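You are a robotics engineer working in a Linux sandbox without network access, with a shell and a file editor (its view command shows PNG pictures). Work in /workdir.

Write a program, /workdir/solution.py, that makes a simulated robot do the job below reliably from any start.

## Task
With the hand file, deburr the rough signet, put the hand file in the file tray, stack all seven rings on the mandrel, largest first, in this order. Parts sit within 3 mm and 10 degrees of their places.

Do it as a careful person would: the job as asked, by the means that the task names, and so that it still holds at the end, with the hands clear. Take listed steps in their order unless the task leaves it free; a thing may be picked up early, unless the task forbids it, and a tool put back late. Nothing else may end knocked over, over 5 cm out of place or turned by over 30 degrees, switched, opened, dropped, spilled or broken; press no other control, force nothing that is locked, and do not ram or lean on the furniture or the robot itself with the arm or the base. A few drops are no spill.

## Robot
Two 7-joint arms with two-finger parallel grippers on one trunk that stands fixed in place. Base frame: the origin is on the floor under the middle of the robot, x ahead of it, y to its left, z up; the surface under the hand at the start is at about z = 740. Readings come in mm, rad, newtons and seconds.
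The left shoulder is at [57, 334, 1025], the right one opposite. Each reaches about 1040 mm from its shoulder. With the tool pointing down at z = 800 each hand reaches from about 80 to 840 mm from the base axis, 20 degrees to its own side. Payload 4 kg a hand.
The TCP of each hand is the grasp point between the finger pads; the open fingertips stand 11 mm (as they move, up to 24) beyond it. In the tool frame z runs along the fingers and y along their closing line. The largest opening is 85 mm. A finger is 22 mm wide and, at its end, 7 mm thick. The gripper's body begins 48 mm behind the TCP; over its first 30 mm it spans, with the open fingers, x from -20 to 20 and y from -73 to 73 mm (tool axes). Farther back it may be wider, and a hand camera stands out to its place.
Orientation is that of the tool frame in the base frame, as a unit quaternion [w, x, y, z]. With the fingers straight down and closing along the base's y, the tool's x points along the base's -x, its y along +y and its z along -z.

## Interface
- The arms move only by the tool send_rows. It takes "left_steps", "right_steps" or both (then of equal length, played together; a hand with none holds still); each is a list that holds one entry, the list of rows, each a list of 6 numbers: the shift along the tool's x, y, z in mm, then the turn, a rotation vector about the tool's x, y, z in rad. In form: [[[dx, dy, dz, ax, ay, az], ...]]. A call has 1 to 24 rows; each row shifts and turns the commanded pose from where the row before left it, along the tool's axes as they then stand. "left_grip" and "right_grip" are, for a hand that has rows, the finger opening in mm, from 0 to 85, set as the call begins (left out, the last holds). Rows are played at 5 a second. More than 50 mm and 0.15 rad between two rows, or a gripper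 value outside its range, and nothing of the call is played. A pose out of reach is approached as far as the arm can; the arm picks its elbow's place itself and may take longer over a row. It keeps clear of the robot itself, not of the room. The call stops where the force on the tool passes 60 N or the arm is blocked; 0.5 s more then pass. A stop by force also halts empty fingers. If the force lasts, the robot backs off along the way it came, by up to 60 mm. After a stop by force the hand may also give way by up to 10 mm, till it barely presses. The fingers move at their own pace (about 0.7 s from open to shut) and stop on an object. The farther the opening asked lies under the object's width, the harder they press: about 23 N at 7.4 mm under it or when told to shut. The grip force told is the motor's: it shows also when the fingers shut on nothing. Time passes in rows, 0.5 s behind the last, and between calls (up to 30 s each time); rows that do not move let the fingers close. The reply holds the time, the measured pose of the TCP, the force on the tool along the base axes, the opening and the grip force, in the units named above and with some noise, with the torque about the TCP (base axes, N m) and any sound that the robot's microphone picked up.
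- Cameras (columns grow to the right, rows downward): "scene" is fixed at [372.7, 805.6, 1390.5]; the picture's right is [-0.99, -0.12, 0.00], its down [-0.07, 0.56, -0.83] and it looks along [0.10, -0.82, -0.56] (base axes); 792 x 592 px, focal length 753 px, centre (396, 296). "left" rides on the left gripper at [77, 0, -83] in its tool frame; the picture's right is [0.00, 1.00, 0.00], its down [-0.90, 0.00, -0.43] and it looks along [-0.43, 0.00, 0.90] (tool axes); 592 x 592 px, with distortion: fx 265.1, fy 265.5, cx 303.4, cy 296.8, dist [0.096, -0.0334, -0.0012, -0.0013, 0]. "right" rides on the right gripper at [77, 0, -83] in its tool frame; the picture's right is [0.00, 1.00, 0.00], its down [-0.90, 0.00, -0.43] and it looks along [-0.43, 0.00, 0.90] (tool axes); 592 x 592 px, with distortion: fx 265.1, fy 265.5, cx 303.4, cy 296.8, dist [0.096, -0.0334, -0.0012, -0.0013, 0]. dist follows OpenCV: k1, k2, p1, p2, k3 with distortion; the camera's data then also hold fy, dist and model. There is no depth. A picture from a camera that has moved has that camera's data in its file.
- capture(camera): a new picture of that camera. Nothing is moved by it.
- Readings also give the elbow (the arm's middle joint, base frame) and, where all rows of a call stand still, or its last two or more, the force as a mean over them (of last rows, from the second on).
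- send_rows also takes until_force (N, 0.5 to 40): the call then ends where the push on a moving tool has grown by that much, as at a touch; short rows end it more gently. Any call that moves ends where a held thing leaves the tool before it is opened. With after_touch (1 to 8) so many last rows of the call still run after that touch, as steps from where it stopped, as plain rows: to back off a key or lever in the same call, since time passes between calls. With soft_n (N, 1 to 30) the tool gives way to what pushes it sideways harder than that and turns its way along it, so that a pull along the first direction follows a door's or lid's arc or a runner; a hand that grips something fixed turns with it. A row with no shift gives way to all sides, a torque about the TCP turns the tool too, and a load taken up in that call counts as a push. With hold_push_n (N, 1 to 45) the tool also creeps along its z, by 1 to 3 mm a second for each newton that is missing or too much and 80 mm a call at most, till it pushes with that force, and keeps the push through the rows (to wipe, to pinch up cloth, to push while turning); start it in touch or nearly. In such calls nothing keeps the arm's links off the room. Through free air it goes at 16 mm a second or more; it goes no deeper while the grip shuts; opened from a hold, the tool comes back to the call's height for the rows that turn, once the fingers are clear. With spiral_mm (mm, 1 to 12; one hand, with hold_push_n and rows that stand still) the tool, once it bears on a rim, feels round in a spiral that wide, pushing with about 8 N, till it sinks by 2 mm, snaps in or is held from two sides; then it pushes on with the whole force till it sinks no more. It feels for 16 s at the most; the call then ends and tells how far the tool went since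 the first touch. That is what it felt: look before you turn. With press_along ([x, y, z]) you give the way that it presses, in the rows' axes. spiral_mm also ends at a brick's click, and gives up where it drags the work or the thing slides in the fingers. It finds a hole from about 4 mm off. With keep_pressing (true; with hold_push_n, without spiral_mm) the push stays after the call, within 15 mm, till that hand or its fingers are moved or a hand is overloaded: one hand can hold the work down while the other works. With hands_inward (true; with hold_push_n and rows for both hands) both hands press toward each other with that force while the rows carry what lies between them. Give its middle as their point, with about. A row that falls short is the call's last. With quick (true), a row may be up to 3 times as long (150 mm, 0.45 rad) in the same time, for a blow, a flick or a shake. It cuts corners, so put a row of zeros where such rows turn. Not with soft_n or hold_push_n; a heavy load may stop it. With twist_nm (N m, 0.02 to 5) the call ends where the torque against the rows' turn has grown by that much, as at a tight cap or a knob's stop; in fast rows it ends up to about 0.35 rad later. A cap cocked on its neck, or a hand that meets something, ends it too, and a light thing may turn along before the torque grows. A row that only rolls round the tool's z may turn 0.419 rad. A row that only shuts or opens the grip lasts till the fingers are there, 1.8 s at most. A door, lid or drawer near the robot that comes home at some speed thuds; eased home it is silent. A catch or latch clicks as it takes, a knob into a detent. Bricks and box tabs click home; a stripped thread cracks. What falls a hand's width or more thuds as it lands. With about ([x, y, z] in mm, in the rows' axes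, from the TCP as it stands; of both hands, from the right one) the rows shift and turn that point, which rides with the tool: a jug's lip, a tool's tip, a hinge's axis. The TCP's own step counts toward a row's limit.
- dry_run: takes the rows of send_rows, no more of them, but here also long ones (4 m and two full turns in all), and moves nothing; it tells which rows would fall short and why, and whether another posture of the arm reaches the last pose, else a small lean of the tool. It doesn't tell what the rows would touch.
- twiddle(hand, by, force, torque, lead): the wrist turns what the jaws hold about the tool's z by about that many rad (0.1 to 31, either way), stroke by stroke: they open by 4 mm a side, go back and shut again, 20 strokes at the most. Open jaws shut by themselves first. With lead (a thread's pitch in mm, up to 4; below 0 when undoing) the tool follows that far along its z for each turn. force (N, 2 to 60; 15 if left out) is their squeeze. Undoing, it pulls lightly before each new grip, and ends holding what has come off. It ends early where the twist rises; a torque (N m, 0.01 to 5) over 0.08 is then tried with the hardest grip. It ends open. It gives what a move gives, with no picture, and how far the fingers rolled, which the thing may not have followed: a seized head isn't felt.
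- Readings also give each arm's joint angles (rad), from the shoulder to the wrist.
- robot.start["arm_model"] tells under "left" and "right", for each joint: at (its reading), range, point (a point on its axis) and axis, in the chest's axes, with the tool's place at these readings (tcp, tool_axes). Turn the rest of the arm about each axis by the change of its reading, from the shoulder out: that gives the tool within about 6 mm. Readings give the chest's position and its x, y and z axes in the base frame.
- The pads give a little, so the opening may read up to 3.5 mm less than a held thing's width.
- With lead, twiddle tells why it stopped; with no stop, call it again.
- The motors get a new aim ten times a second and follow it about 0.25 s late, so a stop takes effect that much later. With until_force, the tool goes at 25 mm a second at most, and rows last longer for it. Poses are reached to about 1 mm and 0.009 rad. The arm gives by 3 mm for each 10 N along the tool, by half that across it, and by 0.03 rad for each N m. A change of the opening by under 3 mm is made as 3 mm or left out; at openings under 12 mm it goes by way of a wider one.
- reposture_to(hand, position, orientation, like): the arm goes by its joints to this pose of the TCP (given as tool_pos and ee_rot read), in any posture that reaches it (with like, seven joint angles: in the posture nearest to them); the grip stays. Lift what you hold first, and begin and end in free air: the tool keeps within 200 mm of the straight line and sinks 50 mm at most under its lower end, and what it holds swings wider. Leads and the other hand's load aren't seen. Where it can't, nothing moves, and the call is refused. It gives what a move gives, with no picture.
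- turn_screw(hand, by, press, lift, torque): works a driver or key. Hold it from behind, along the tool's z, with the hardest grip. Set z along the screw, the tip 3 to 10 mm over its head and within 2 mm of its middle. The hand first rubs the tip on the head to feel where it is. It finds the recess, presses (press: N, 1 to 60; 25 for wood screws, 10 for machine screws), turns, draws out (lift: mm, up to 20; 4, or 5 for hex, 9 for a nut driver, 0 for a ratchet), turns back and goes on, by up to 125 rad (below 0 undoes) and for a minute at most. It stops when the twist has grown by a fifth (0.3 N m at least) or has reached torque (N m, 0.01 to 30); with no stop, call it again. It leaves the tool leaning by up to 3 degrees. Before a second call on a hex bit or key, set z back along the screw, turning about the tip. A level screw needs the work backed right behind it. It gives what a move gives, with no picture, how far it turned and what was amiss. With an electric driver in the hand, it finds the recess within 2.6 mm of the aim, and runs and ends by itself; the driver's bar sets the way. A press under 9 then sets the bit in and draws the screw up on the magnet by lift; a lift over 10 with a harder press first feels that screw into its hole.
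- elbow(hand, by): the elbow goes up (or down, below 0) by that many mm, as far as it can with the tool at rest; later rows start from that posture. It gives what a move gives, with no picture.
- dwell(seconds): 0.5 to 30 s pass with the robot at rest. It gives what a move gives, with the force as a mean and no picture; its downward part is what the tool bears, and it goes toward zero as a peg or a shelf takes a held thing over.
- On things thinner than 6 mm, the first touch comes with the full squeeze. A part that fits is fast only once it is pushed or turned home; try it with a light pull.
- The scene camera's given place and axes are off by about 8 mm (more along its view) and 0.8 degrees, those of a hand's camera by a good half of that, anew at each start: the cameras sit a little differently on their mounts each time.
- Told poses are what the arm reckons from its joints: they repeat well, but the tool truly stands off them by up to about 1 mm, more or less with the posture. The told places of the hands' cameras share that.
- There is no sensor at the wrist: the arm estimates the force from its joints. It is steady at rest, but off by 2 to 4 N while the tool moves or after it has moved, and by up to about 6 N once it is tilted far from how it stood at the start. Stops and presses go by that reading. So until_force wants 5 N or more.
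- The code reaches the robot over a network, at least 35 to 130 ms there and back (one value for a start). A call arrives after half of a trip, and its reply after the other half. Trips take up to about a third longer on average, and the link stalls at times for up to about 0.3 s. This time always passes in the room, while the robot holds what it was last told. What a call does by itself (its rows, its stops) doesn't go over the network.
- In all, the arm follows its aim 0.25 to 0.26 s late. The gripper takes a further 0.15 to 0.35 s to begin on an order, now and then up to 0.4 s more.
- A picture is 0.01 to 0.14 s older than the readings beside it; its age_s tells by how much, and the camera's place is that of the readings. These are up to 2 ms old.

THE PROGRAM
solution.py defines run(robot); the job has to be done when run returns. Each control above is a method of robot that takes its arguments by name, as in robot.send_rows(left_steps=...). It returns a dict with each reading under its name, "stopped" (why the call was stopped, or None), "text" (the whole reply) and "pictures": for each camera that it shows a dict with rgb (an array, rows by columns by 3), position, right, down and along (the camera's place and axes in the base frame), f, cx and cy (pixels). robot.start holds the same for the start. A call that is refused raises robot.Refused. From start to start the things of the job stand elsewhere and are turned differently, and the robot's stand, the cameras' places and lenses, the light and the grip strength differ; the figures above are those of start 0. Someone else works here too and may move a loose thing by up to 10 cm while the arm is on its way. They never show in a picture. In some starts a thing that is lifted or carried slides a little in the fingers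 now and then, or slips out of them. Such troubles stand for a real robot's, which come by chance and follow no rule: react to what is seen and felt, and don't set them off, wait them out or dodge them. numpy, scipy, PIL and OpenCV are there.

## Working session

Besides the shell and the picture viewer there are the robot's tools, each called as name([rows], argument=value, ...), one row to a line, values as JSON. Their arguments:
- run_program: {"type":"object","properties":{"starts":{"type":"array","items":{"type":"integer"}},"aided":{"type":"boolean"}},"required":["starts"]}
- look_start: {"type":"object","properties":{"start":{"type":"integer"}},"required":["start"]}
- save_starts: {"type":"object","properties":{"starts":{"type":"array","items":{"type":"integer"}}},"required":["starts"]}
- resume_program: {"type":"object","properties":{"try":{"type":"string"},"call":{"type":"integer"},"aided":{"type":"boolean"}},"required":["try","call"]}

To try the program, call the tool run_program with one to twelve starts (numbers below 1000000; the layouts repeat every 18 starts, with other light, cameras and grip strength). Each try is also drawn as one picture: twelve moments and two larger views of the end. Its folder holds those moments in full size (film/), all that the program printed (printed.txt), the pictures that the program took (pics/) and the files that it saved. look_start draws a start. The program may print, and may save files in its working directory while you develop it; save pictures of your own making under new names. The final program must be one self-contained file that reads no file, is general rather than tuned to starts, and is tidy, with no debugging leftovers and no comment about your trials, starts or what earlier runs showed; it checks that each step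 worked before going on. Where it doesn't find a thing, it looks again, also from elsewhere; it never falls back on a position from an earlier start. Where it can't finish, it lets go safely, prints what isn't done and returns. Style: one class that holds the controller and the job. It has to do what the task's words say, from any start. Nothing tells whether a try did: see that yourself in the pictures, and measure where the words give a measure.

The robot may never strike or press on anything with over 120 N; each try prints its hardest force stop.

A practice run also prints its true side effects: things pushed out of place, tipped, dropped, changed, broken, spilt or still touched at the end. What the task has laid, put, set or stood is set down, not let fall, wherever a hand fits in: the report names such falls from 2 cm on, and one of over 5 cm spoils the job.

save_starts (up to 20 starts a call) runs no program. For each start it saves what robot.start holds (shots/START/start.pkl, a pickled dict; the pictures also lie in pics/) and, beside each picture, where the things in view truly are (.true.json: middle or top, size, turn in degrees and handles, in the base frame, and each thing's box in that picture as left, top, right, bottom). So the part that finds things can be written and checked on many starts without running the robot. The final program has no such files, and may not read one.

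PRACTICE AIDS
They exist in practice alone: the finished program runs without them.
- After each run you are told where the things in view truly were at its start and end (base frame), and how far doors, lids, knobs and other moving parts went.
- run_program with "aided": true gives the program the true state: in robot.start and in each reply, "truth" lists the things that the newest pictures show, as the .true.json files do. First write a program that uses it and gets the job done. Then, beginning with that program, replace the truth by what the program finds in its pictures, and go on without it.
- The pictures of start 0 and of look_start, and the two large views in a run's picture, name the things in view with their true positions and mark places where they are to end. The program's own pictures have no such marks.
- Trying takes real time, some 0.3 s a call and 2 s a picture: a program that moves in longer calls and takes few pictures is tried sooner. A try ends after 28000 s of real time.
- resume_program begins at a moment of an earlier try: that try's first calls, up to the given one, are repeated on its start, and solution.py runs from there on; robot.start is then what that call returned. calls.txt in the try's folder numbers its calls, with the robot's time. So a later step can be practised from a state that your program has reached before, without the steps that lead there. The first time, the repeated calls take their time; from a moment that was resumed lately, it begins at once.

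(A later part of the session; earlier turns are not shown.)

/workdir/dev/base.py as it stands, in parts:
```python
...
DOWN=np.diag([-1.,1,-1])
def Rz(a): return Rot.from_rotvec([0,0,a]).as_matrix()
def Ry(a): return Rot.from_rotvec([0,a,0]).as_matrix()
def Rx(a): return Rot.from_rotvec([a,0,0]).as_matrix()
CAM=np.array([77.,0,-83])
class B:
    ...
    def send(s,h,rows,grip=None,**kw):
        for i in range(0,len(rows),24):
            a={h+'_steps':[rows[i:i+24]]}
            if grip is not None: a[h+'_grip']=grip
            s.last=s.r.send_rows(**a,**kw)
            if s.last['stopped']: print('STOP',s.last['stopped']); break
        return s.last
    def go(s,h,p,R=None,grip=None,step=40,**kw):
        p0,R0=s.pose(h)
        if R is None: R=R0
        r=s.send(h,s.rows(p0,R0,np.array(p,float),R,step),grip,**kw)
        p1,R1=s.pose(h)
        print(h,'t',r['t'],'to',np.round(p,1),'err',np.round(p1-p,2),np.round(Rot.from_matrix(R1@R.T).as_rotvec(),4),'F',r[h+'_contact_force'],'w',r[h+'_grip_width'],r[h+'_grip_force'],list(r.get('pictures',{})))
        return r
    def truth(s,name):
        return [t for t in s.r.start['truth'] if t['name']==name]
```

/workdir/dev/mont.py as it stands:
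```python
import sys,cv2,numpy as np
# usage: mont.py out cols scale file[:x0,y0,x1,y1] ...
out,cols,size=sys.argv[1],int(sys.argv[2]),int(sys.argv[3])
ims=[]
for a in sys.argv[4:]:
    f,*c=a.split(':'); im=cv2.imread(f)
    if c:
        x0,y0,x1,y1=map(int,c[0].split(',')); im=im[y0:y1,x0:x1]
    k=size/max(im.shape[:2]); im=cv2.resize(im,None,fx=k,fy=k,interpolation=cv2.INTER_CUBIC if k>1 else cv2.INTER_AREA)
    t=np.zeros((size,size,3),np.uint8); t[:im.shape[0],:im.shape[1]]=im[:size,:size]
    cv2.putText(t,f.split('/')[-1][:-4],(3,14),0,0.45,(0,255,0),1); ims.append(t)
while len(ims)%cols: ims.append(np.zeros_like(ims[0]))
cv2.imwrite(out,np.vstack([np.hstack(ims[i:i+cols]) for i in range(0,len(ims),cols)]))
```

run_program(starts=[1], aided=true)

```text
start 1: the program ran to its end; ended at 42 s after 32 calls; force stops 0; side effects: none; picture: runs/003_start1/film.png
truly, at the start (base frame, mm): hand file middle [537.0, -212.0, 748.0], turned -63.0 degrees; rough signet middle [463.0, 95.0, 745.0], turned -141.0 degrees; file tray top [380.0, -60.0, 744.0], turned -90.0 degrees; filigree ring middle [651.0, -26.0, 745.0], turned -111.0 degrees; filigree ring middle [531.0, 103.0, 745.0], turned -110.0 degrees; filigree ring middle [602.0, 99.0, 745.0], turned 173.0 degrees; plain band middle [487.0, 141.0, 745.0], turned -92.0 degrees; filigree ring middle [560.0, 21.0, 745.0], turned -94.0 degrees; filigree ring middle [648.0, -150.0, 745.0], turned 43.0 degrees; brooch case middle [470.0, 265.0, 754.0], turned -84.0 degrees; file tray middle [380.0, -60.0, 747.0], turned -90.0 degrees; tin middle [570.0, 265.0, 752.0], turned -90.0 degrees; teal box lid flap middle [510.0, 339.0, 741.0], turned to 0.0 degrees (shut 90.0, open 0.0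); casket lid middle [525.0, -425.0, 756.0], turned -2.0 degrees
truly, at the end (base frame, mm): hand file middle [537.0, -212.0, 748.0], turned -63.0 degrees; rough signet middle [463.0, 95.0, 745.0], turned -141.0 degrees; file tray top [380.0, -60.0, 744.0], turned -90.0 degrees; filigree ring middle [651.0, -26.0, 745.0], turned -111.0 degrees; filigree ring middle [531.0, 103.0, 745.0], turned -110.0 degrees; filigree ring middle [602.0, 99.0, 745.0], turned 173.0 degrees; plain band middle [487.0, 141.0, 745.0], turned -92.0 degrees; filigree ring middle [560.0, 21.0, 745.0], turned -94.0 degrees; filigree ring middle [648.0, -150.0, 745.0], turned 43.0 degrees; leaflet middle [801.0, 72.0, 873.0], turned -92.0 degrees; file tray middle [380.0, -60.0, 747.0], turned -90.0 degrees; tin middle [570.0, 265.0, 752.0], turned -90.0 degrees; casket lid middle [525.0, -425.0, 756.0], turned -2.0 degrees; brooch case middle [470.0, 265.0, 754.0], turned -84.0 degrees; velvet liner middle [520.0, -538.0, 754.0], turned 1.0 degrees
truly, parts that move: teal box lid flap turns from 90 (shut) to 0 (open) degrees: 0 at the start, 0 to 0 on the way, 0 at the end; teal box lid turns from 90 (shut) to 0 (open) degrees: 0 at the start, 0 to 0 on the way, 0 at the end; teal box right lid wing turns from 90 (shut) to 0 (open) degrees: 0 at the start, 0 to 0 on the way, 0 at the end; teal box left lid wing turns from 90 (shut) to 0 (open) degrees: 0 at the start, 0 to 0 on the way, 0 at the end
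[463.  95. 745.]
right t 1.8 to [ 400 -400 1095] err [ 0.1 -0.2  0.5] [ 0.004 -0.002  0.   ] F [0.8, 2.0, 0.7] w 85.3 0.1 []
left t 3.7 to [463.  95. 945.] err [ 0.4 -0.3  0. ] [ 0.    -0.002 -0.002] F [0.9, 0.9, -0.7] w 85.3 0.0 []
left t 5.0 to [463.  95. 805.] err [-0.7 -0.8 -0.4] [ 0.002  0.002 -0.002] F [0.7, 1.1, -0.5] w 85.3 0.3 []
left t 5.8 to [463.  95. 773.] err [0.3 1.  1. ] [ 0.     0.    -0.002] F [-0.3, 0.8, -0.8] w 85.3 0.0 []
left t 9.0 to [463.  95. 805.] err [-0.6  0.6 -2.1] [0.0017 0.001  0.0045] F [0.8, 0.5, -0.5] w 85.3 0.0 []
left t 10.5 to [463.  95. 773.] err [ 0.8 -0.7  1.7] [0.0017 0.001  0.0045] F [0.3, 0.9, -1.4] w 85.3 0.0 []
left t 12.9 to [463.  95. 805.] err [ 0.5 -0.3  0. ] [-0.0067 -0.0077 -0.0045] F [0.1, 0.7, -1.4] w 85.3 0.0 []
left t 13.6 to [463.  95. 773.] err [-0.4 -0.2  0. ] [-0.0025  0.0037  0.0027] F [1.0, 0.6, -1.0] w 85.3 0.0 []
left t 16.1 to [463.  95. 805.] err [-1.2  0.1  0.8] [ 0.004  0.004 -0.004] F [1.0, -0.3, -1.0] w 85.3 0.0 []
left t 16.8 to [463.  95. 773.] err [ 0.   0.2 -0.5] [0.004 0.004 0.004] F [0.8, 0.5, -0.4] w 85.3 0.1 []
left t 19.2 to [463.  95. 805.] err [0.6 0.  0. ] [-0.0084 -0.0095  0.    ] F [0.4, 0.0, -0.5] w 85.3 0.0 []
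left t 20.0 to [463.  95. 773.] err [-0.1  0.9 -0.1] [0.0025 0.0037 0.    ] F [0.5, -0.5, -0.2] w 85.3 0.2 []
left t 24.0 to [463.  95. 945.] err [-0.2  0.1 -0.4] [-0.0005 -0.0044 -0.0044] F [1.2, 0.8, -0.7] w 85.3 0.0 []
left t 27.8 to [463.  95. 995.] err [-0.5 -1.  -0.4] [ 0.     0.002 -0.002] F [0.4, 1.7, -1.2] w 85.3 0.0 []
left t 30.6 to [ 790 -140  960] err [ 0.9  1.6 -0.8] [0.0005 0.0021 0.0044] F [0.5, -0.8, 0.3] w 85.3 0.0 []
left t 32.9 to [790 -20 960] err [ 0.  -1.2 -0.9] [-0.0007 -0.0023  0.0019] F [0.2, -0.8, 0.0] w 85.3 0.1 []
left t 34.4 to [790 100 960] err [0.8 0.6 0.8] [ 0.0021 -0.0042 -0.0056] F [0.6, -0.4, -0.6] w 85.3 0.0 []
left t 36.4 to [760 100 885] err [-0.1  0.5  0.3] [0.0038 0.0021 0.0014] F [0.5, -1.1, -0.1] w 85.3 0.0 []
left t 37.8 to [760 -20 885] err [0.2 0.2 0.6] [0.0019 0.004  0.0007] F [-1.0, -0.6, 0.2] w 85.3 0.2 []
left t 39.2 to [ 760 -140  885] err [-0.8  0.1  0. ] [-0.007   0.004   0.0017] F [1.3, -0.2, -0.5] w 85.3 0.1 []
left t 42.0 to [ 600    0 1000] err [-0.4 -0.8 -0.9] [-0.0005 -0.0068 -0.0044] F [0.5, 0.4, -0.3] w 85.3 0.0 []
```

```bash
cd /workdir; P=runs/003_start1/pics; ls $P/*png; python3 dev/mont.py /tmp/a.png 3 520 $(for f in $(ls $P/0*_left.png | sed -n 2,6p); do echo $f:255,275,355,375; done) $(ls $P/0*_left.png | sed -n 2p); python3 dev/mont.py /tmp/b.png 3 592 $(ls $P/0*_left.png | sed -n 7,12p)
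```

```text
runs/003_start1/pics/000_left.png
runs/003_start1/pics/000_right.png
runs/003_start1/pics/000_scene.png
runs/003_start1/pics/006_left.png
runs/003_start1/pics/010_left.png
runs/003_start1/pics/013_left.png
runs/003_start1/pics/017_left.png
runs/003_start1/pics/020_left.png
runs/003_start1/pics/026_left.png
runs/003_start1/pics/028_left.png
runs/003_start1/pics/030_left.png
runs/003_start1/pics/033_left.png
runs/003_start1/pics/035_left.png
runs/003_start1/pics/037_left.png
```

View /tmp/a.png

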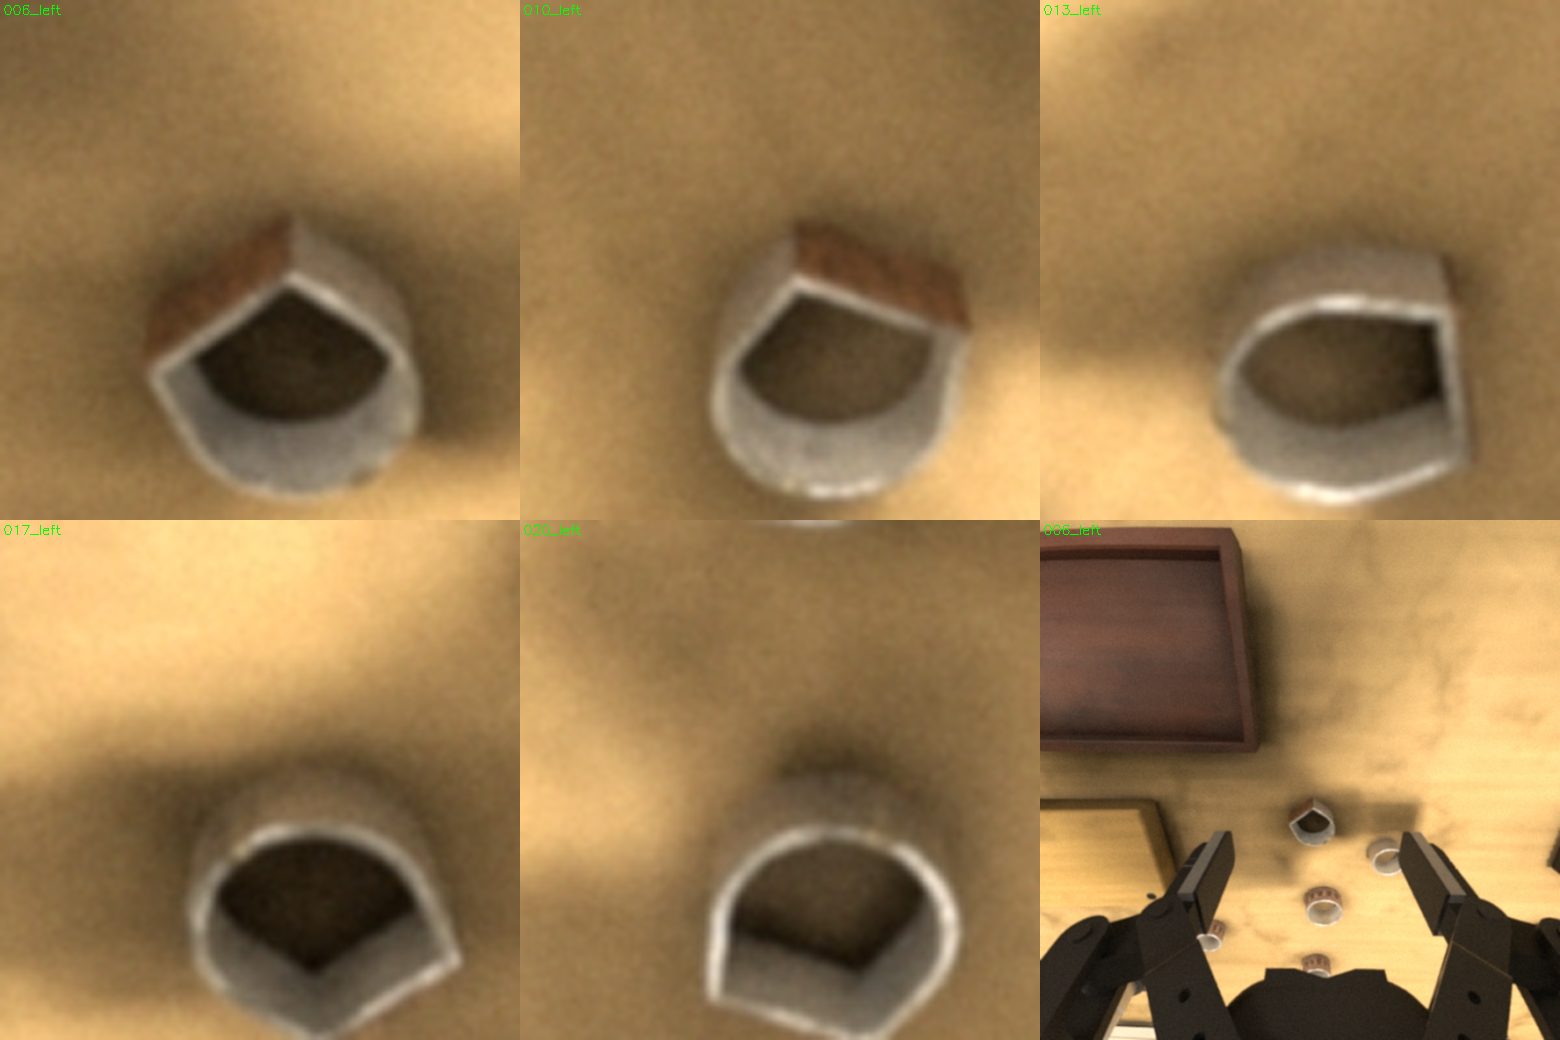

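View /tmp/b.png

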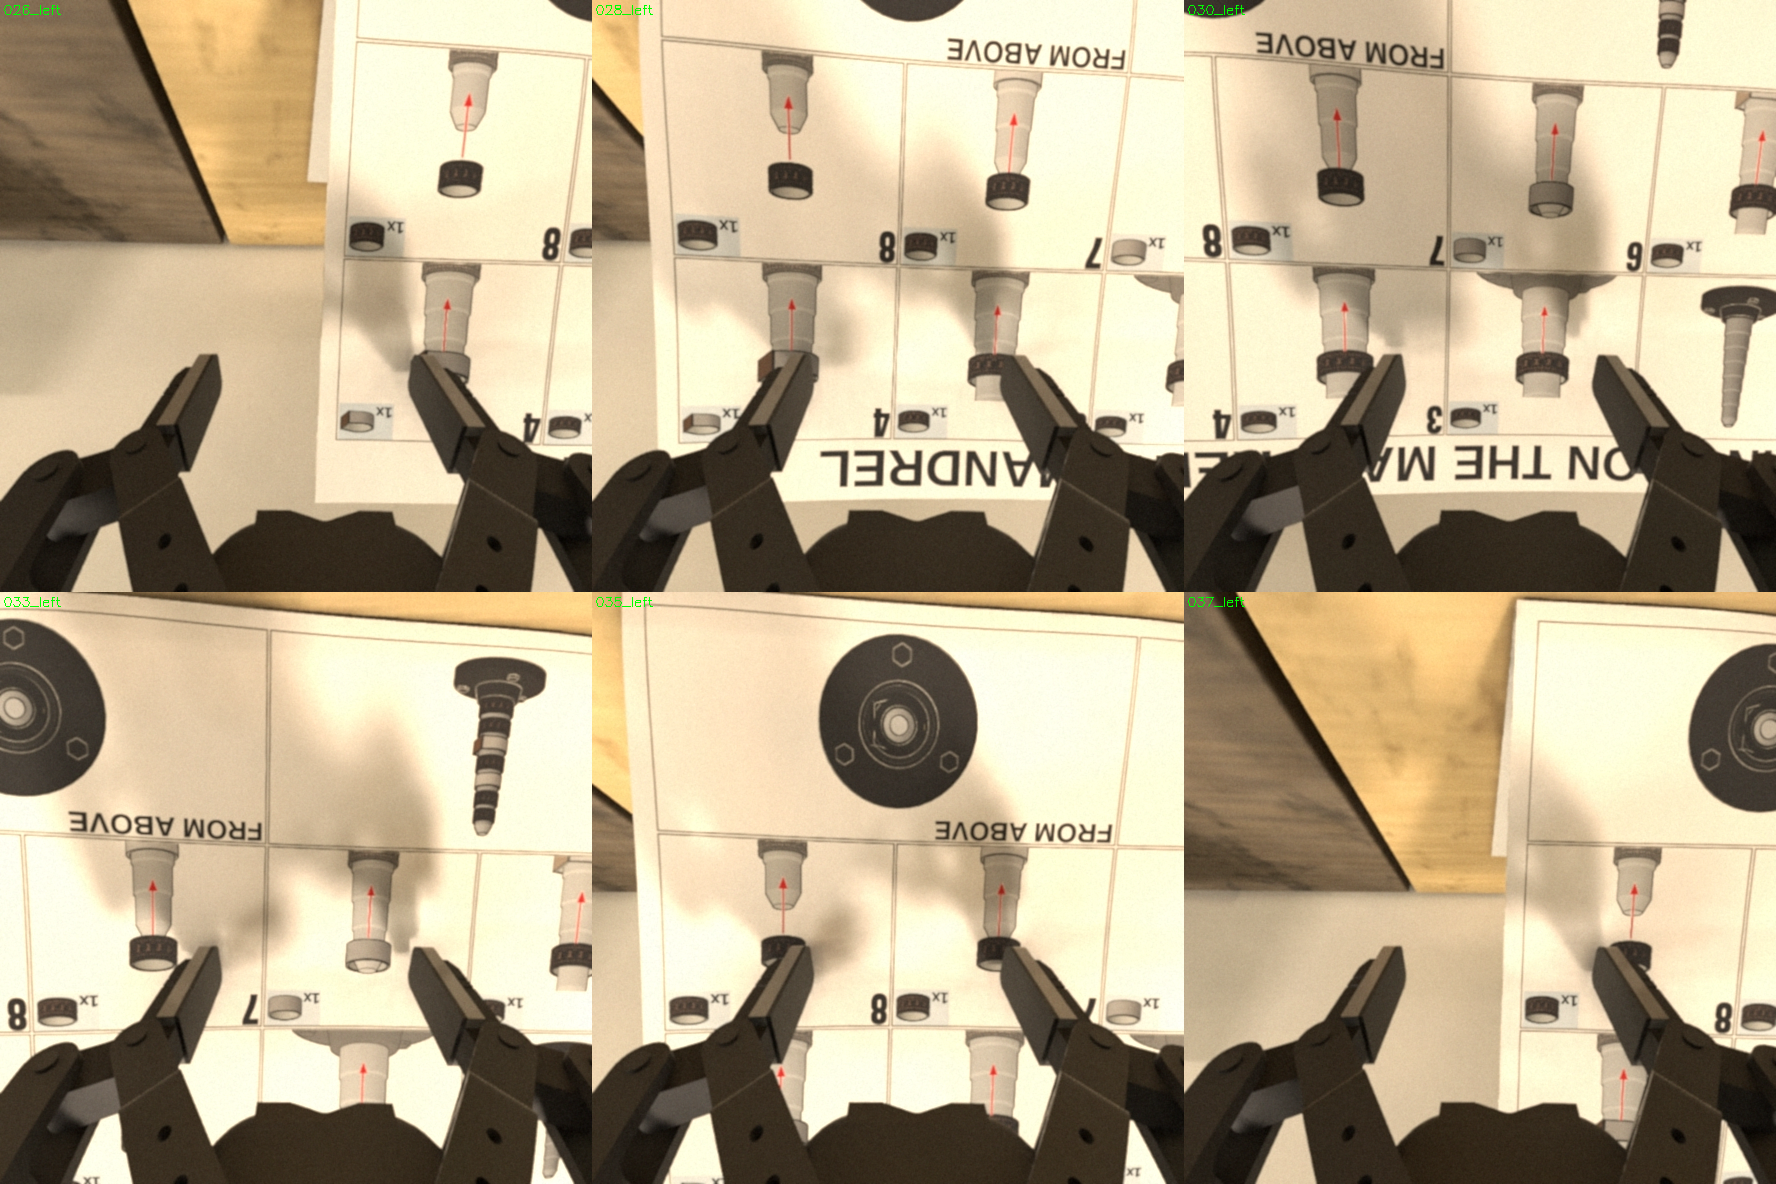

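```bash
cd /workdir; cat > dev/e3.py <<'EOF'
def run(robot):
    b=B(robot)
    r=robot.dry_run(left_steps=[[[0,0,0,0,0,2.0],[-800,0,0,0,0,0],[800,0,0,0,0,-2.0]]]); print(r)
    r=robot.dry_run(left_steps=[[[0,0,0,0,0,-2.0],[10,0,0,0,0,0]]]); print(r)
    # gripper geometry: the right camera looks at the left hand
    b.go('left',[500,150,1000],DOWN,grip=24)
    R=Rx(np.radians(65+25))@Rz(-np.pi/2)@DOWN
    R=Rx(np.radians(64.6))@Rz(np.pi/2)@DOWN
    R=Rx(np.radians(90+25.4))@Rz(-np.pi/2)@DOWN
    b.go('right',[500,-150,1000],Rz(-np.pi/2)@DOWN)
    b.go('right',[500,-50,1020],Rx(np.radians(100))@Rz(-np.pi/2)@DOWN)
    robot.capture(camera='right'); robot.capture(camera='left')
    b.go('left',[500,150,1000],Rz(np.pi/2)@DOWN,grip=24)
    robot.capture(camera='right')
    b.go('left',[500,150,1000],Rz(np.pi/2)@DOWN,grip=45)
    b.send('left',[[0]*6]*3)
    robot.capture(camera='right'); robot.capture(camera='left')
    b.go('left',[500,150,1000],Rz(np.pi/2)@DOWN,grip=0)
    b.send('left',[[0]*6]*3)
    robot.capture(camera='right'); robot.capture(camera='left')
    b.go('right',[450,-300,1050],DOWN)
    # mandrel from the side
    m=np.array([590,-55,740.])
    R=Rz(-0.6)@Ry(-np.radians(35))@DOWN
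    d=Rz(-0.6)@np.array([1.,0,0])
    b.go('left',m-d*40+[0,0,200],R,grip=85)
    for z in [150,110,70,40]:
        b.go('left',m-d*(0 if z>140 else 20)+[0,0,z],R); b.send('left',[[0]*6]); robot.capture(camera='left')
    b.go('left',m-d*40+[0,0,200],R)
    b.go('left',[400,300,1050],DOWN)
    f=np.array(b.truth('hand file')[0]['centre'])
    R=Rz(np.radians(-63-90))@Ry(np.radians(25))@DOWN
    b.go('right',f+[0,0,200],R)
    b.go('right',f+[0,0,130]-R@CAM,R);b.send('right',[[0]*6]); robot.capture(camera='right')
    R=Rz(np.radians(-63+90))@Ry(-np.radians(35))@DOWN
    b.go('right',f+[0,0,200],Rz(np.radians(-63))@DOWN)
    b.go('right',f+[0,0,200],R)
    b.go('right',f+[0,0,45],R);b.send('right',[[0]*6]); robot.capture(camera='right')
EOF
cat dev/base.py dev/e3.py > solution.py
```

```text
(no output)
```

run_program(starts=[1], aided=true)

```text
start 1: the program ran to its end; ended at 53 s after 42 calls; force stops 0; side effects: none; picture: runs/004_start1/film.png
truly, at the start (base frame, mm): hand file middle [537.0, -212.0, 748.0], turned -63.0 degrees; rough signet middle [463.0, 95.0, 745.0], turned -141.0 degrees; file tray top [380.0, -60.0, 744.0], turned -90.0 degrees; filigree ring middle [651.0, -26.0, 745.0], turned -111.0 degrees; filigree ring middle [531.0, 103.0, 745.0], turned -110.0 degrees; filigree ring middle [602.0, 99.0, 745.0], turned 173.0 degrees; plain band middle [487.0, 141.0, 745.0], turned -92.0 degrees; filigree ring middle [560.0, 21.0, 745.0], turned -94.0 degrees; filigree ring middle [648.0, -150.0, 745.0], turned 43.0 degrees; brooch case middle [470.0, 265.0, 754.0], turned -84.0 degrees; file tray middle [380.0, -60.0, 747.0], turned -90.0 degrees; tin middle [570.0, 265.0, 752.0], turned -90.0 degrees;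 teal box lid flap middle [510.0, 339.0, 741.0], turned to 0.0 degrees (shut 90.0, open 0.0); casket lid middle [525.0, -425.0, 756.0], turned -2.0 degrees
truly, at the end (base frame, mm): hand file middle [537.0, -212.0, 748.0], turned -63.0 degrees; file tray top [380.0, -60.0, 744.0], turned -90.0 degrees; filigree ring middle [651.0, -26.0, 745.0], turned -111.0 degrees; filigree ring middle [531.0, 103.0, 745.0], turned -110.0 degrees; filigree ring middle [602.0, 99.0, 745.0], turned 173.0 degrees; filigree ring middle [560.0, 21.0, 745.0], turned -94.0 degrees; filigree ring middle [648.0, -150.0, 745.0], turned 43.0 degrees; casket lid middle [525.0, -425.0, 756.0], turned -2.0 degrees; file tray middle [380.0, -60.0, 747.0], turned -90.0 degrees; brooch case middle [470.0, 265.0, 754.0], turned -84.0 degrees; velvet liner middle [520.0, -538.0, 754.0], turned 1.0 degrees; tin middle [570.0, 265.0, 752.0], turned -90.0 degrees; leaflet middle [796.0, 76.0, 873.0], turned -94.0 degrees; teal box left lid wing middle [629.0, 437.0, 741.0], turned to 0.0 degrees (shut 90.0, open 0.0)
truly, parts that move: teal box lid flap turns from 90 (shut) to 0 (open) degrees: 0 at the start, 0 to 0 on the way, 0 at the end; teal box lid turns from 90 (shut) to 0 (open) degrees: 0 at the start, 0 to 0 on the way, 0 at the end; teal box right lid wing turns from 90 (shut) to 0 (open) degrees: 0 at the start, 0 to 0 on the way, 0 at the end; teal box left lid wing turns from 90 (shut) to 0 (open) degrees: 0 at the start, 0 to 0 on the way, 0 at the end
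p', 'centre': [510.0, 339.0, 741.0], 'handles': [[510.0, 322.0, 741.0]], 'moves': 'turns', 'axis': [-1.0, 0.0, 0.0], 'pivot': [510.0, 364.0, 741.0], 'now': 0.0, 'shut_open': [90.0, 0.0]}, {'name': 'casket lid', 'centre': [525.0, -425.0, 756.0], 'size': [118.0, 82.0, 32.0], 'yaw': -2.0, 'tilt': 0, 'foot_top_z': [740.0, 772.0]}], 'pictures': {}}
left t 1.6 to [ 500  150 1000] err [ 0.2  0.3 -0.2] [ 0.002  0.002 -0.002] F [0.4, 1.3, -1.6] w 24.8 0.1 []
right t 4.8 to [ 500 -150 1000] err [0.4 0.4 0.4] [-0.0014  0.0071  0.0028] F [0.1, 1.5, 1.5] w 85.3 0.1 []
right t 8.1 to [ 500  -50 1020] err [ 0.2 -1.1  0.2] [ 0.0006 -0.0112  0.002 ] F [1.3, -0.7, -5.7] w 85.3 0.0 []
left t 11.4 to [ 500  150 1000] err [-0.1  0.   0.3] [0.     0.     0.0028] F [0.4, 0.8, -1.0] w 24.8 0.1 []
left t 12.7 to [ 500  150 1000] err [-0.1  0.3  0.3] [0.     0.     0.0028] F [0.3, 0.9, -1.0] w 44.8 0.2 []
left t 15.4 to [ 500  150 1000] err [0.  0.1 0.2] [ 0.      0.     -0.0057] F [0.2, 0.3, -0.8] w 0.0 33.0 []
right t 20.7 to [ 450 -300 1050] err [-0.3 -0.1 -0.4] [0.002 0.004 0.002] F [0.7, -1.1, -1.2] w 85.3 0.0 []
left t 24.8 to [557.  -32.4 940. ] err [0.71 0.01 0.  ] [ 0.0003 -0.001   0.0045] F [1.1, 0.0, -0.4] w 85.3 0.0 []
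left t 25.8 to [590. -55. 890.] err [ 0.7 -0.4  0. ] [ 0.0006  0.0003 -0.0023] F [0.9, 0.5, -0.1] w 85.3 0.1 []
left t 27.7 to [573.5 -43.7 850. ] err [ 0.11 -0.49  0.5 ] [ 0.0006  0.0003 -0.0023] F [-0.2, 0.7, -1.0] w 85.3 0.1 []
left t 29.8 to [573.5 -43.7 810. ] err [-0.29  0.31 -0.3 ] [ 0.0018 -0.0021 -0.0016] F [-0.3, 0.7, 0.0] w 85.3 0.0 []
left t 31.6 to [573.5 -43.7 780. ] err [-0.29  0.01 -0.5 ] [-0.0027  0.0065  0.007 ] F [1.1, -0.3, 0.6] w 85.3 0.0 []
left t 34.4 to [557.  -32.4 940. ] err [-0.69  0.21  1.  ] [ 0.0006  0.0003 -0.0023] F [0.2, -0.1, -0.9] w 85.3 0.0 []
left t 37.1 to [ 400  300 1050] err [-0.2 -0.2 -1.1] [-0.004 -0.004  0.002] F [1.0, 0.1, -1.6] w 85.3 0.1 []
right t 41.9 to [ 537. -212.  948.] err [0.8 0.3 0.7] [ 0.0023 -0.0002 -0.0057] F [0.2, 1.2, 0.5] w 85.3 0.1 []
right t 43.5 to [ 506.1 -227.8  770.2] err [ 0.03 -1.04  0.17] [ 0.0025 -0.0047 -0.0016] F [0.2, 0.9, -0.4] w 85.3 0.1 []
right t 47.4 to [ 537. -212.  948.] err [0.1 1.  0. ] [-0.0058  0.0059  0.0012] F [0.2, -1.2, 0.5] w 85.3 0.1 []
right t 50.7 to [ 537. -212.  948.] err [ 0.9 -1.2  0. ] [ 0.0022 -0.0068 -0.0035] F [0.2, 1.9, -2.1] w 85.3 0.1 []
right t 52.4 to [ 537. -212.  793.] err [-0.1  0.9 -0.5] [ 0.0028  0.0018 -0.0047] F [-0.3, 0.1, -0.5] w 85.3 0.0 []
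```

```bash
cd /workdir; P=runs/004_start1/pics; head -c 700 runs/004_start1/printed.txt; echo; sed -n 2p runs/004_start1/printed.txt | head -c 900; echo; ls $P/*png | tr '\n' ' '; python3 dev/mont.py /tmp/a.png 3 592 $(ls $P/*.png | sed -n 4,10p); python3 dev/mont.py /tmp/b.png 3 592 $(ls $P/*.png | sed -n 11,20p)
```

```text
{'stopped': None, 'text': 'left hand would fall short: row 1, 2, 3 (row 1: joint 6, 7 at its end (1 is at the shoulder); short by 2.0 mm and 0.733 rad; another posture of the arm reaches the last pose)', 'left hand would fall short': 'row 1, 2, 3 (row 1: joint 6, 7 at its end (1 is at the shoulder); short by 2.0 mm and 0.733 rad; another posture of the arm reaches the last pose)', 'truth': [{'name': 'hand file', 'centre': [537.0, -212.0, 748.0], 'size': [203.0, 17.0, 17.0], 'yaw': -63.0, 'tilt': 0, 'foot_top_z': [740.0, 757.0]}, {'name': 'rough signet', 'centre': [463.0, 95.0, 745.0], 'size': [24.0, 23.0, 11.0], 'yaw': -141.0, 'tilt': 0, 'foot_top_z': [740.0, 751.0]}, {'name': 'file tray', '
{'stopped': None, 'text': 'every row is in reach', 'every row is in reach': '', 'truth': [{'name': 'hand file', 'centre': [537.0, -212.0, 748.0], 'size': [203.0, 17.0, 17.0], 'yaw': -63.0, 'tilt': 0, 'foot_top_z': [740.0, 757.0]}, {'name': 'rough signet', 'centre': [463.0, 95.0, 745.0], 'size': [24.0, 23.0, 11.0], 'yaw': -141.0, 'tilt': 0, 'foot_top_z': [740.0, 751.0]}, {'name': 'file tray', 'top': [380.0, -60.0, 744.0], 'size': [242.0, 62.0], 'yaw': -90.0}, {'name': 'filigree ring', 'centre': [651.0, -26.0, 745.0], 'size': [27.0, 27.0, 11.0], 'yaw': -111.0, 'tilt': 0, 'foot_top_z': [740.0, 751.0]}, {'name': 'filigree ring', 'centre': [531.0, 103.0, 745.0], 'size': [26.0, 25.0, 11.0], 'yaw': -110.0, 'tilt': 0, 'foot_top_z': [740.0, 751.0]}, {'name': 'filigree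 ring', 'centre': [602.0, 99.0, 745.0], 'size': [23.0, 22.0, 11.0], 'yaw': 173.0, 'tilt': 0, 'foot_top_z': [740.0, 751.0]}, {'name'
runs/004_start1/pics/000_left.png runs/004_start1/pics/000_right.png runs/004_start1/pics/000_scene.png runs/004_start1/pics/007_right.png runs/004_start1/pics/008_left.png runs/004_start1/pics/010_right.png runs/004_start1/pics/014_right.png runs/004_start1/pics/015_left.png runs/004_start1/pics/018_right.png runs/004_start1/pics/019_left.png runs/004_start1/pics/026_left.png runs/004_start1/pics/029_left.png runs/004_start1/pics/032_left.png runs/004_start1/pics/036_left.png runs/004_start1/pics/044_right.png runs/004_start1/pics/050_right.png 
```

View /tmp/a.png

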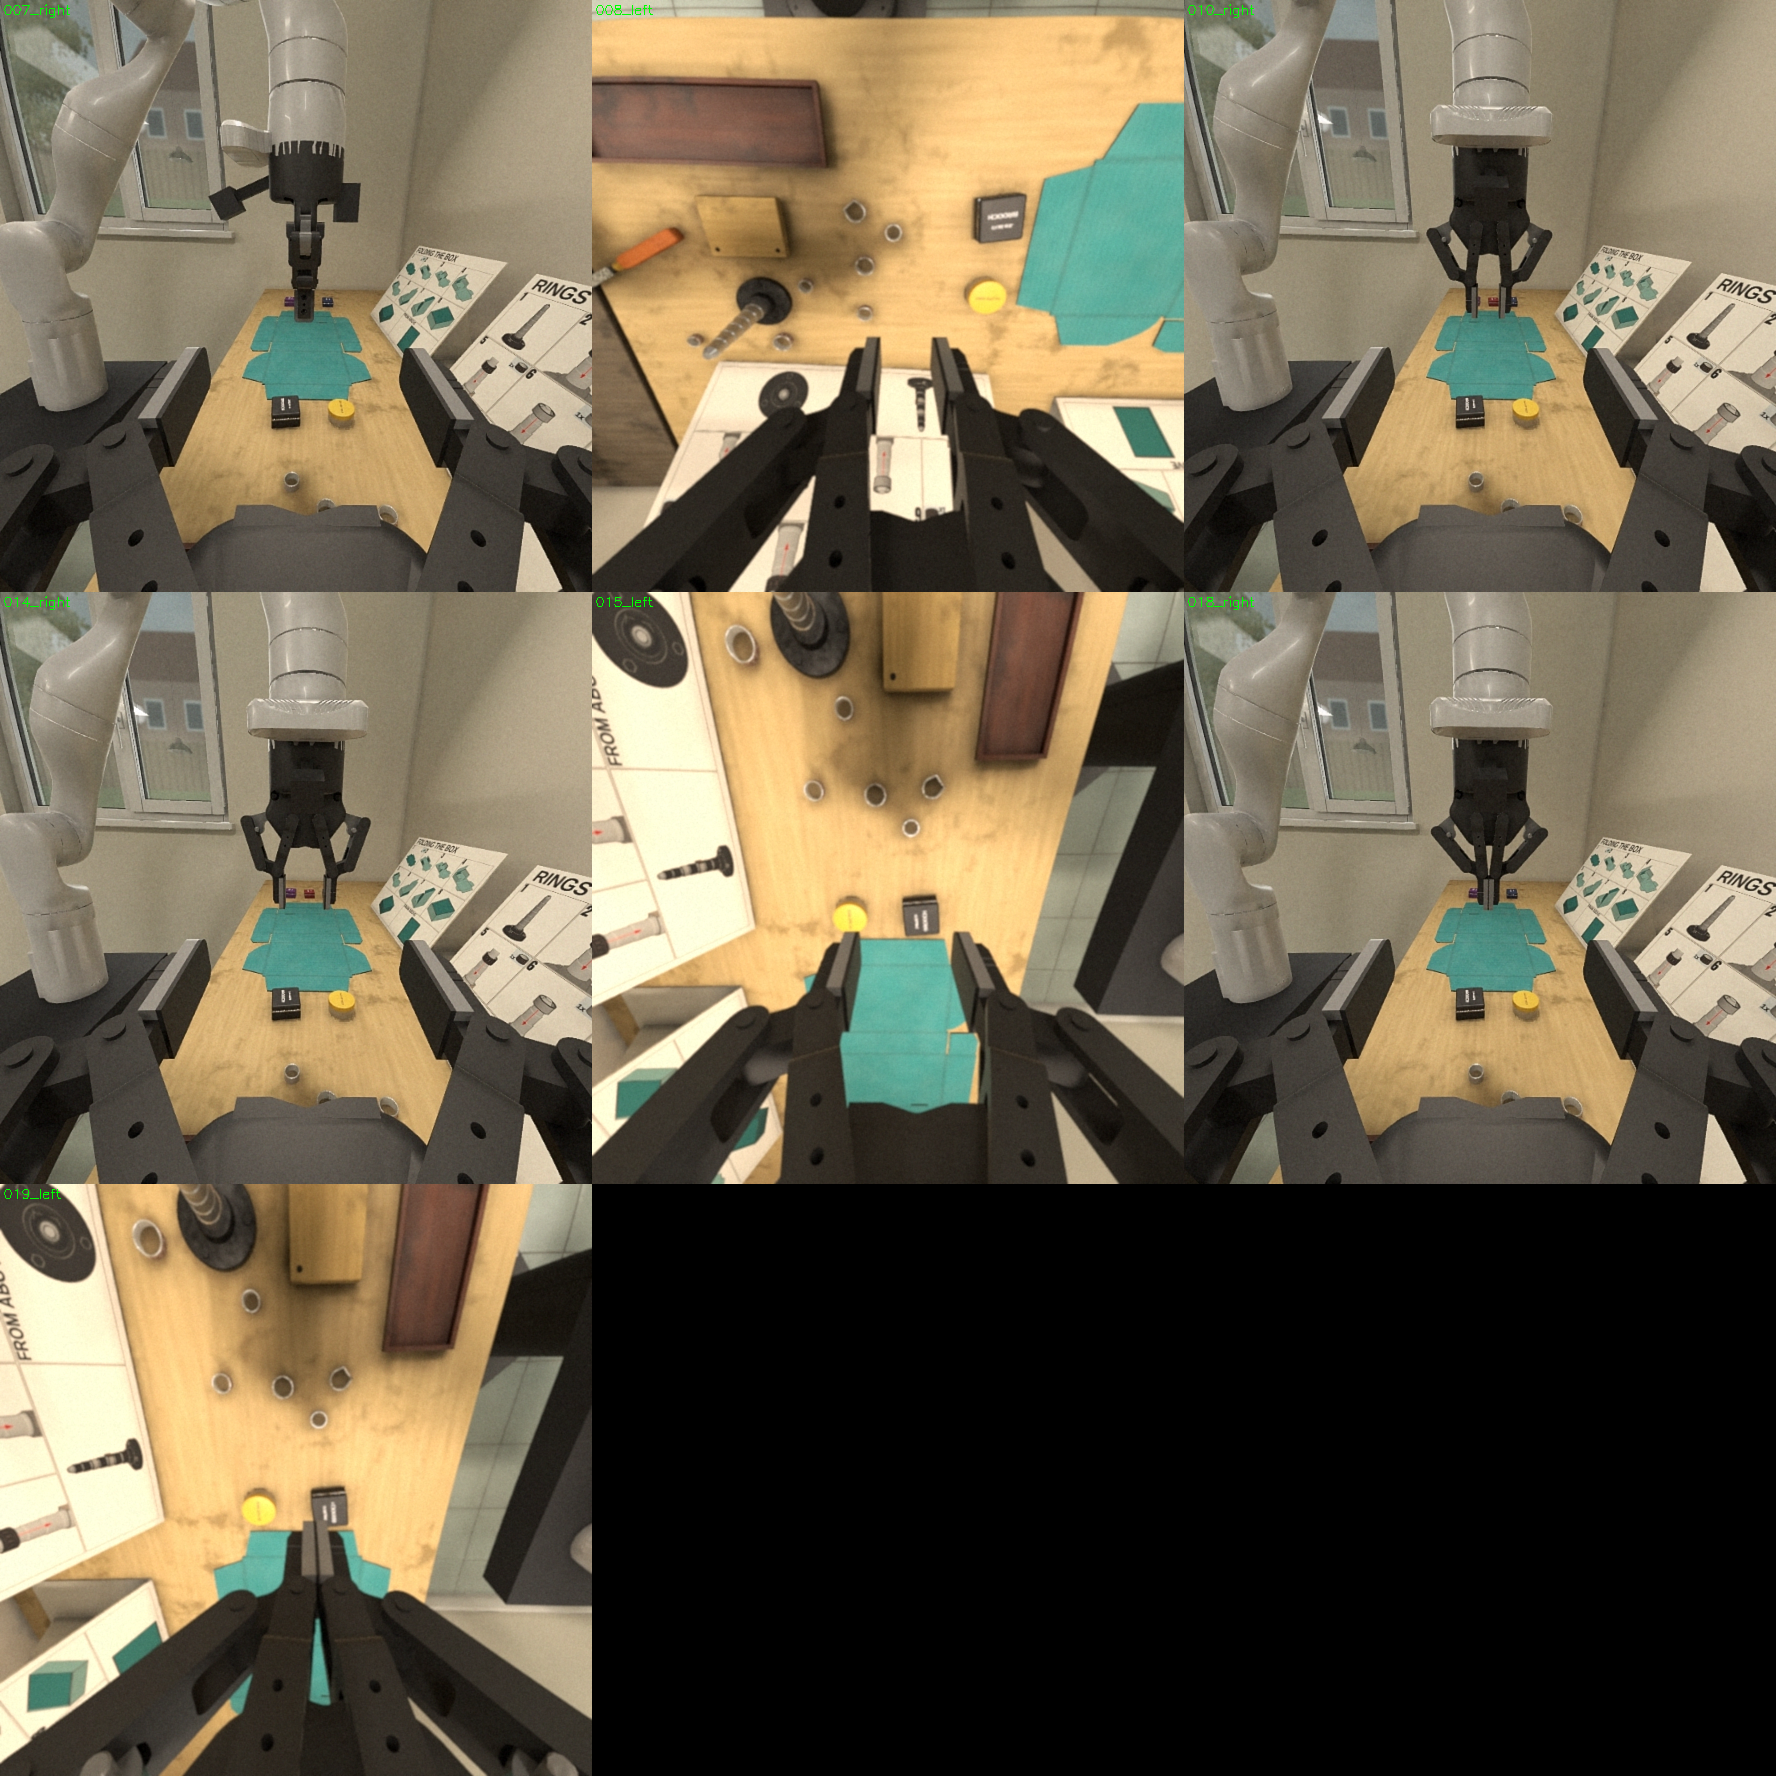

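View /tmp/b.png

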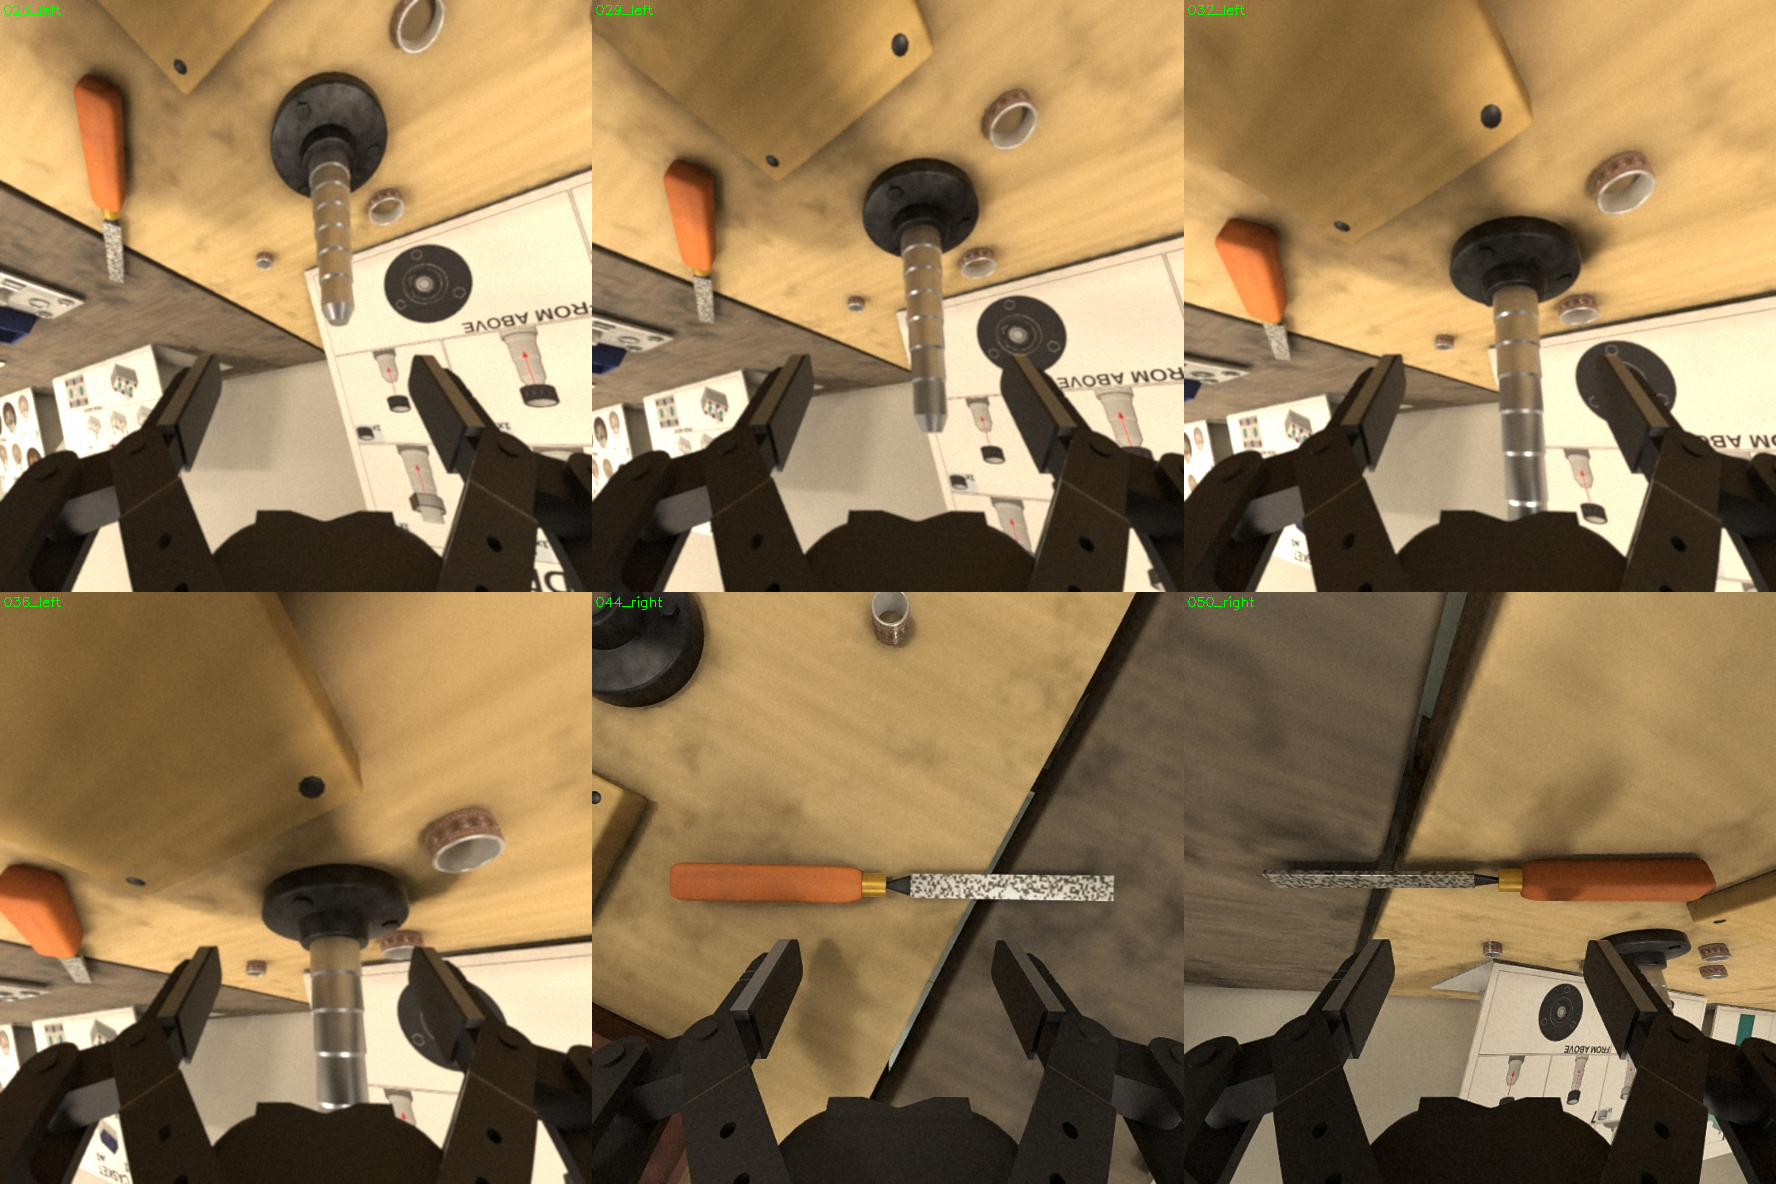

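```bash
cd /workdir; cat > dev/e4.py <<'EOF'
def show(b,tag):
    r=b.last
    print(tag,'t',r['t'],'R',r['right_tool_pos'],r['right_contact_force'],r['right_wrist_torque'],'L',r['left_contact_force'],r['left_wrist_torque'],r['left_grip_width'],r['right_grip_width'],r['stopped'])
def run(robot):
    b=B(robot)
    t=b.truth('rough signet')[0]; sg=np.array(t['centre']); ya=np.radians(t['yaw'])
    n=np.array([np.cos(ya),np.sin(ya),0])
    R=Rz(ya+np.pi)@DOWN
    p=sg-5.5*n; p[2]=765.5
    b.go('left',p+[0,0,150],R,grip=38); b.go('left',p+[0,0,20],R); b.go('left',p,R,step=10)
    b.send('left',[[0]*6],grip=0); b.go('left',p+[0,0,200],R); robot.capture(camera='left')
    t=b.truth('hand file')[0]; f=np.array(t['centre']); ya=np.radians(t['yaw'])
    d=np.array([np.cos(ya),np.sin(ya),0]); R=Rz(ya+np.pi)@DOWN
    p=f-27*d; p[2]=766.4
    b.go('right',p+[0,0,200],Rz(-2)@DOWN,grip=38)
    b.go('right',p+[0,0,200],R); b.go('right',p+[0,0,20],R); b.go('right',p,R,step=10)
    b.send('right',[[0]*6],grip=0); b.go('right',p+[0,0,200],R); robot.capture(camera='right')
    be=np.radians(35); W=np.array([520,0,960.])
    n=np.array([0,-np.sin(be),np.cos(be)]); zl=np.array([0,-np.cos(be),-np.sin(be)])
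    RL=np.c_[n,np.cross(zl,n),zl]
    xr=np.array([1.,0,0]); RR=np.c_[xr,np.cross(-n,xr),-n]
    b.go('left',W-RL@[17.5,0,20],RL)
    b.go('right',W-RR@[65,0,20+60],RR)
    b.go('right',W-RR@[65,0,20+8],RR)
    robot.capture(camera='right'); robot.capture(camera='left')
    b.send('right',[[0]*6]*3); show(b,'free')
    for i in range(12):
        b.send('right',[[0,0,1,0,0,0]]+[[0]*6]*3); show(b,i)
    robot.capture(camera='right'); robot.capture(camera='left')
EOF
cat dev/base.py dev/e4.py > solution.py
```

```text
(no output)
```

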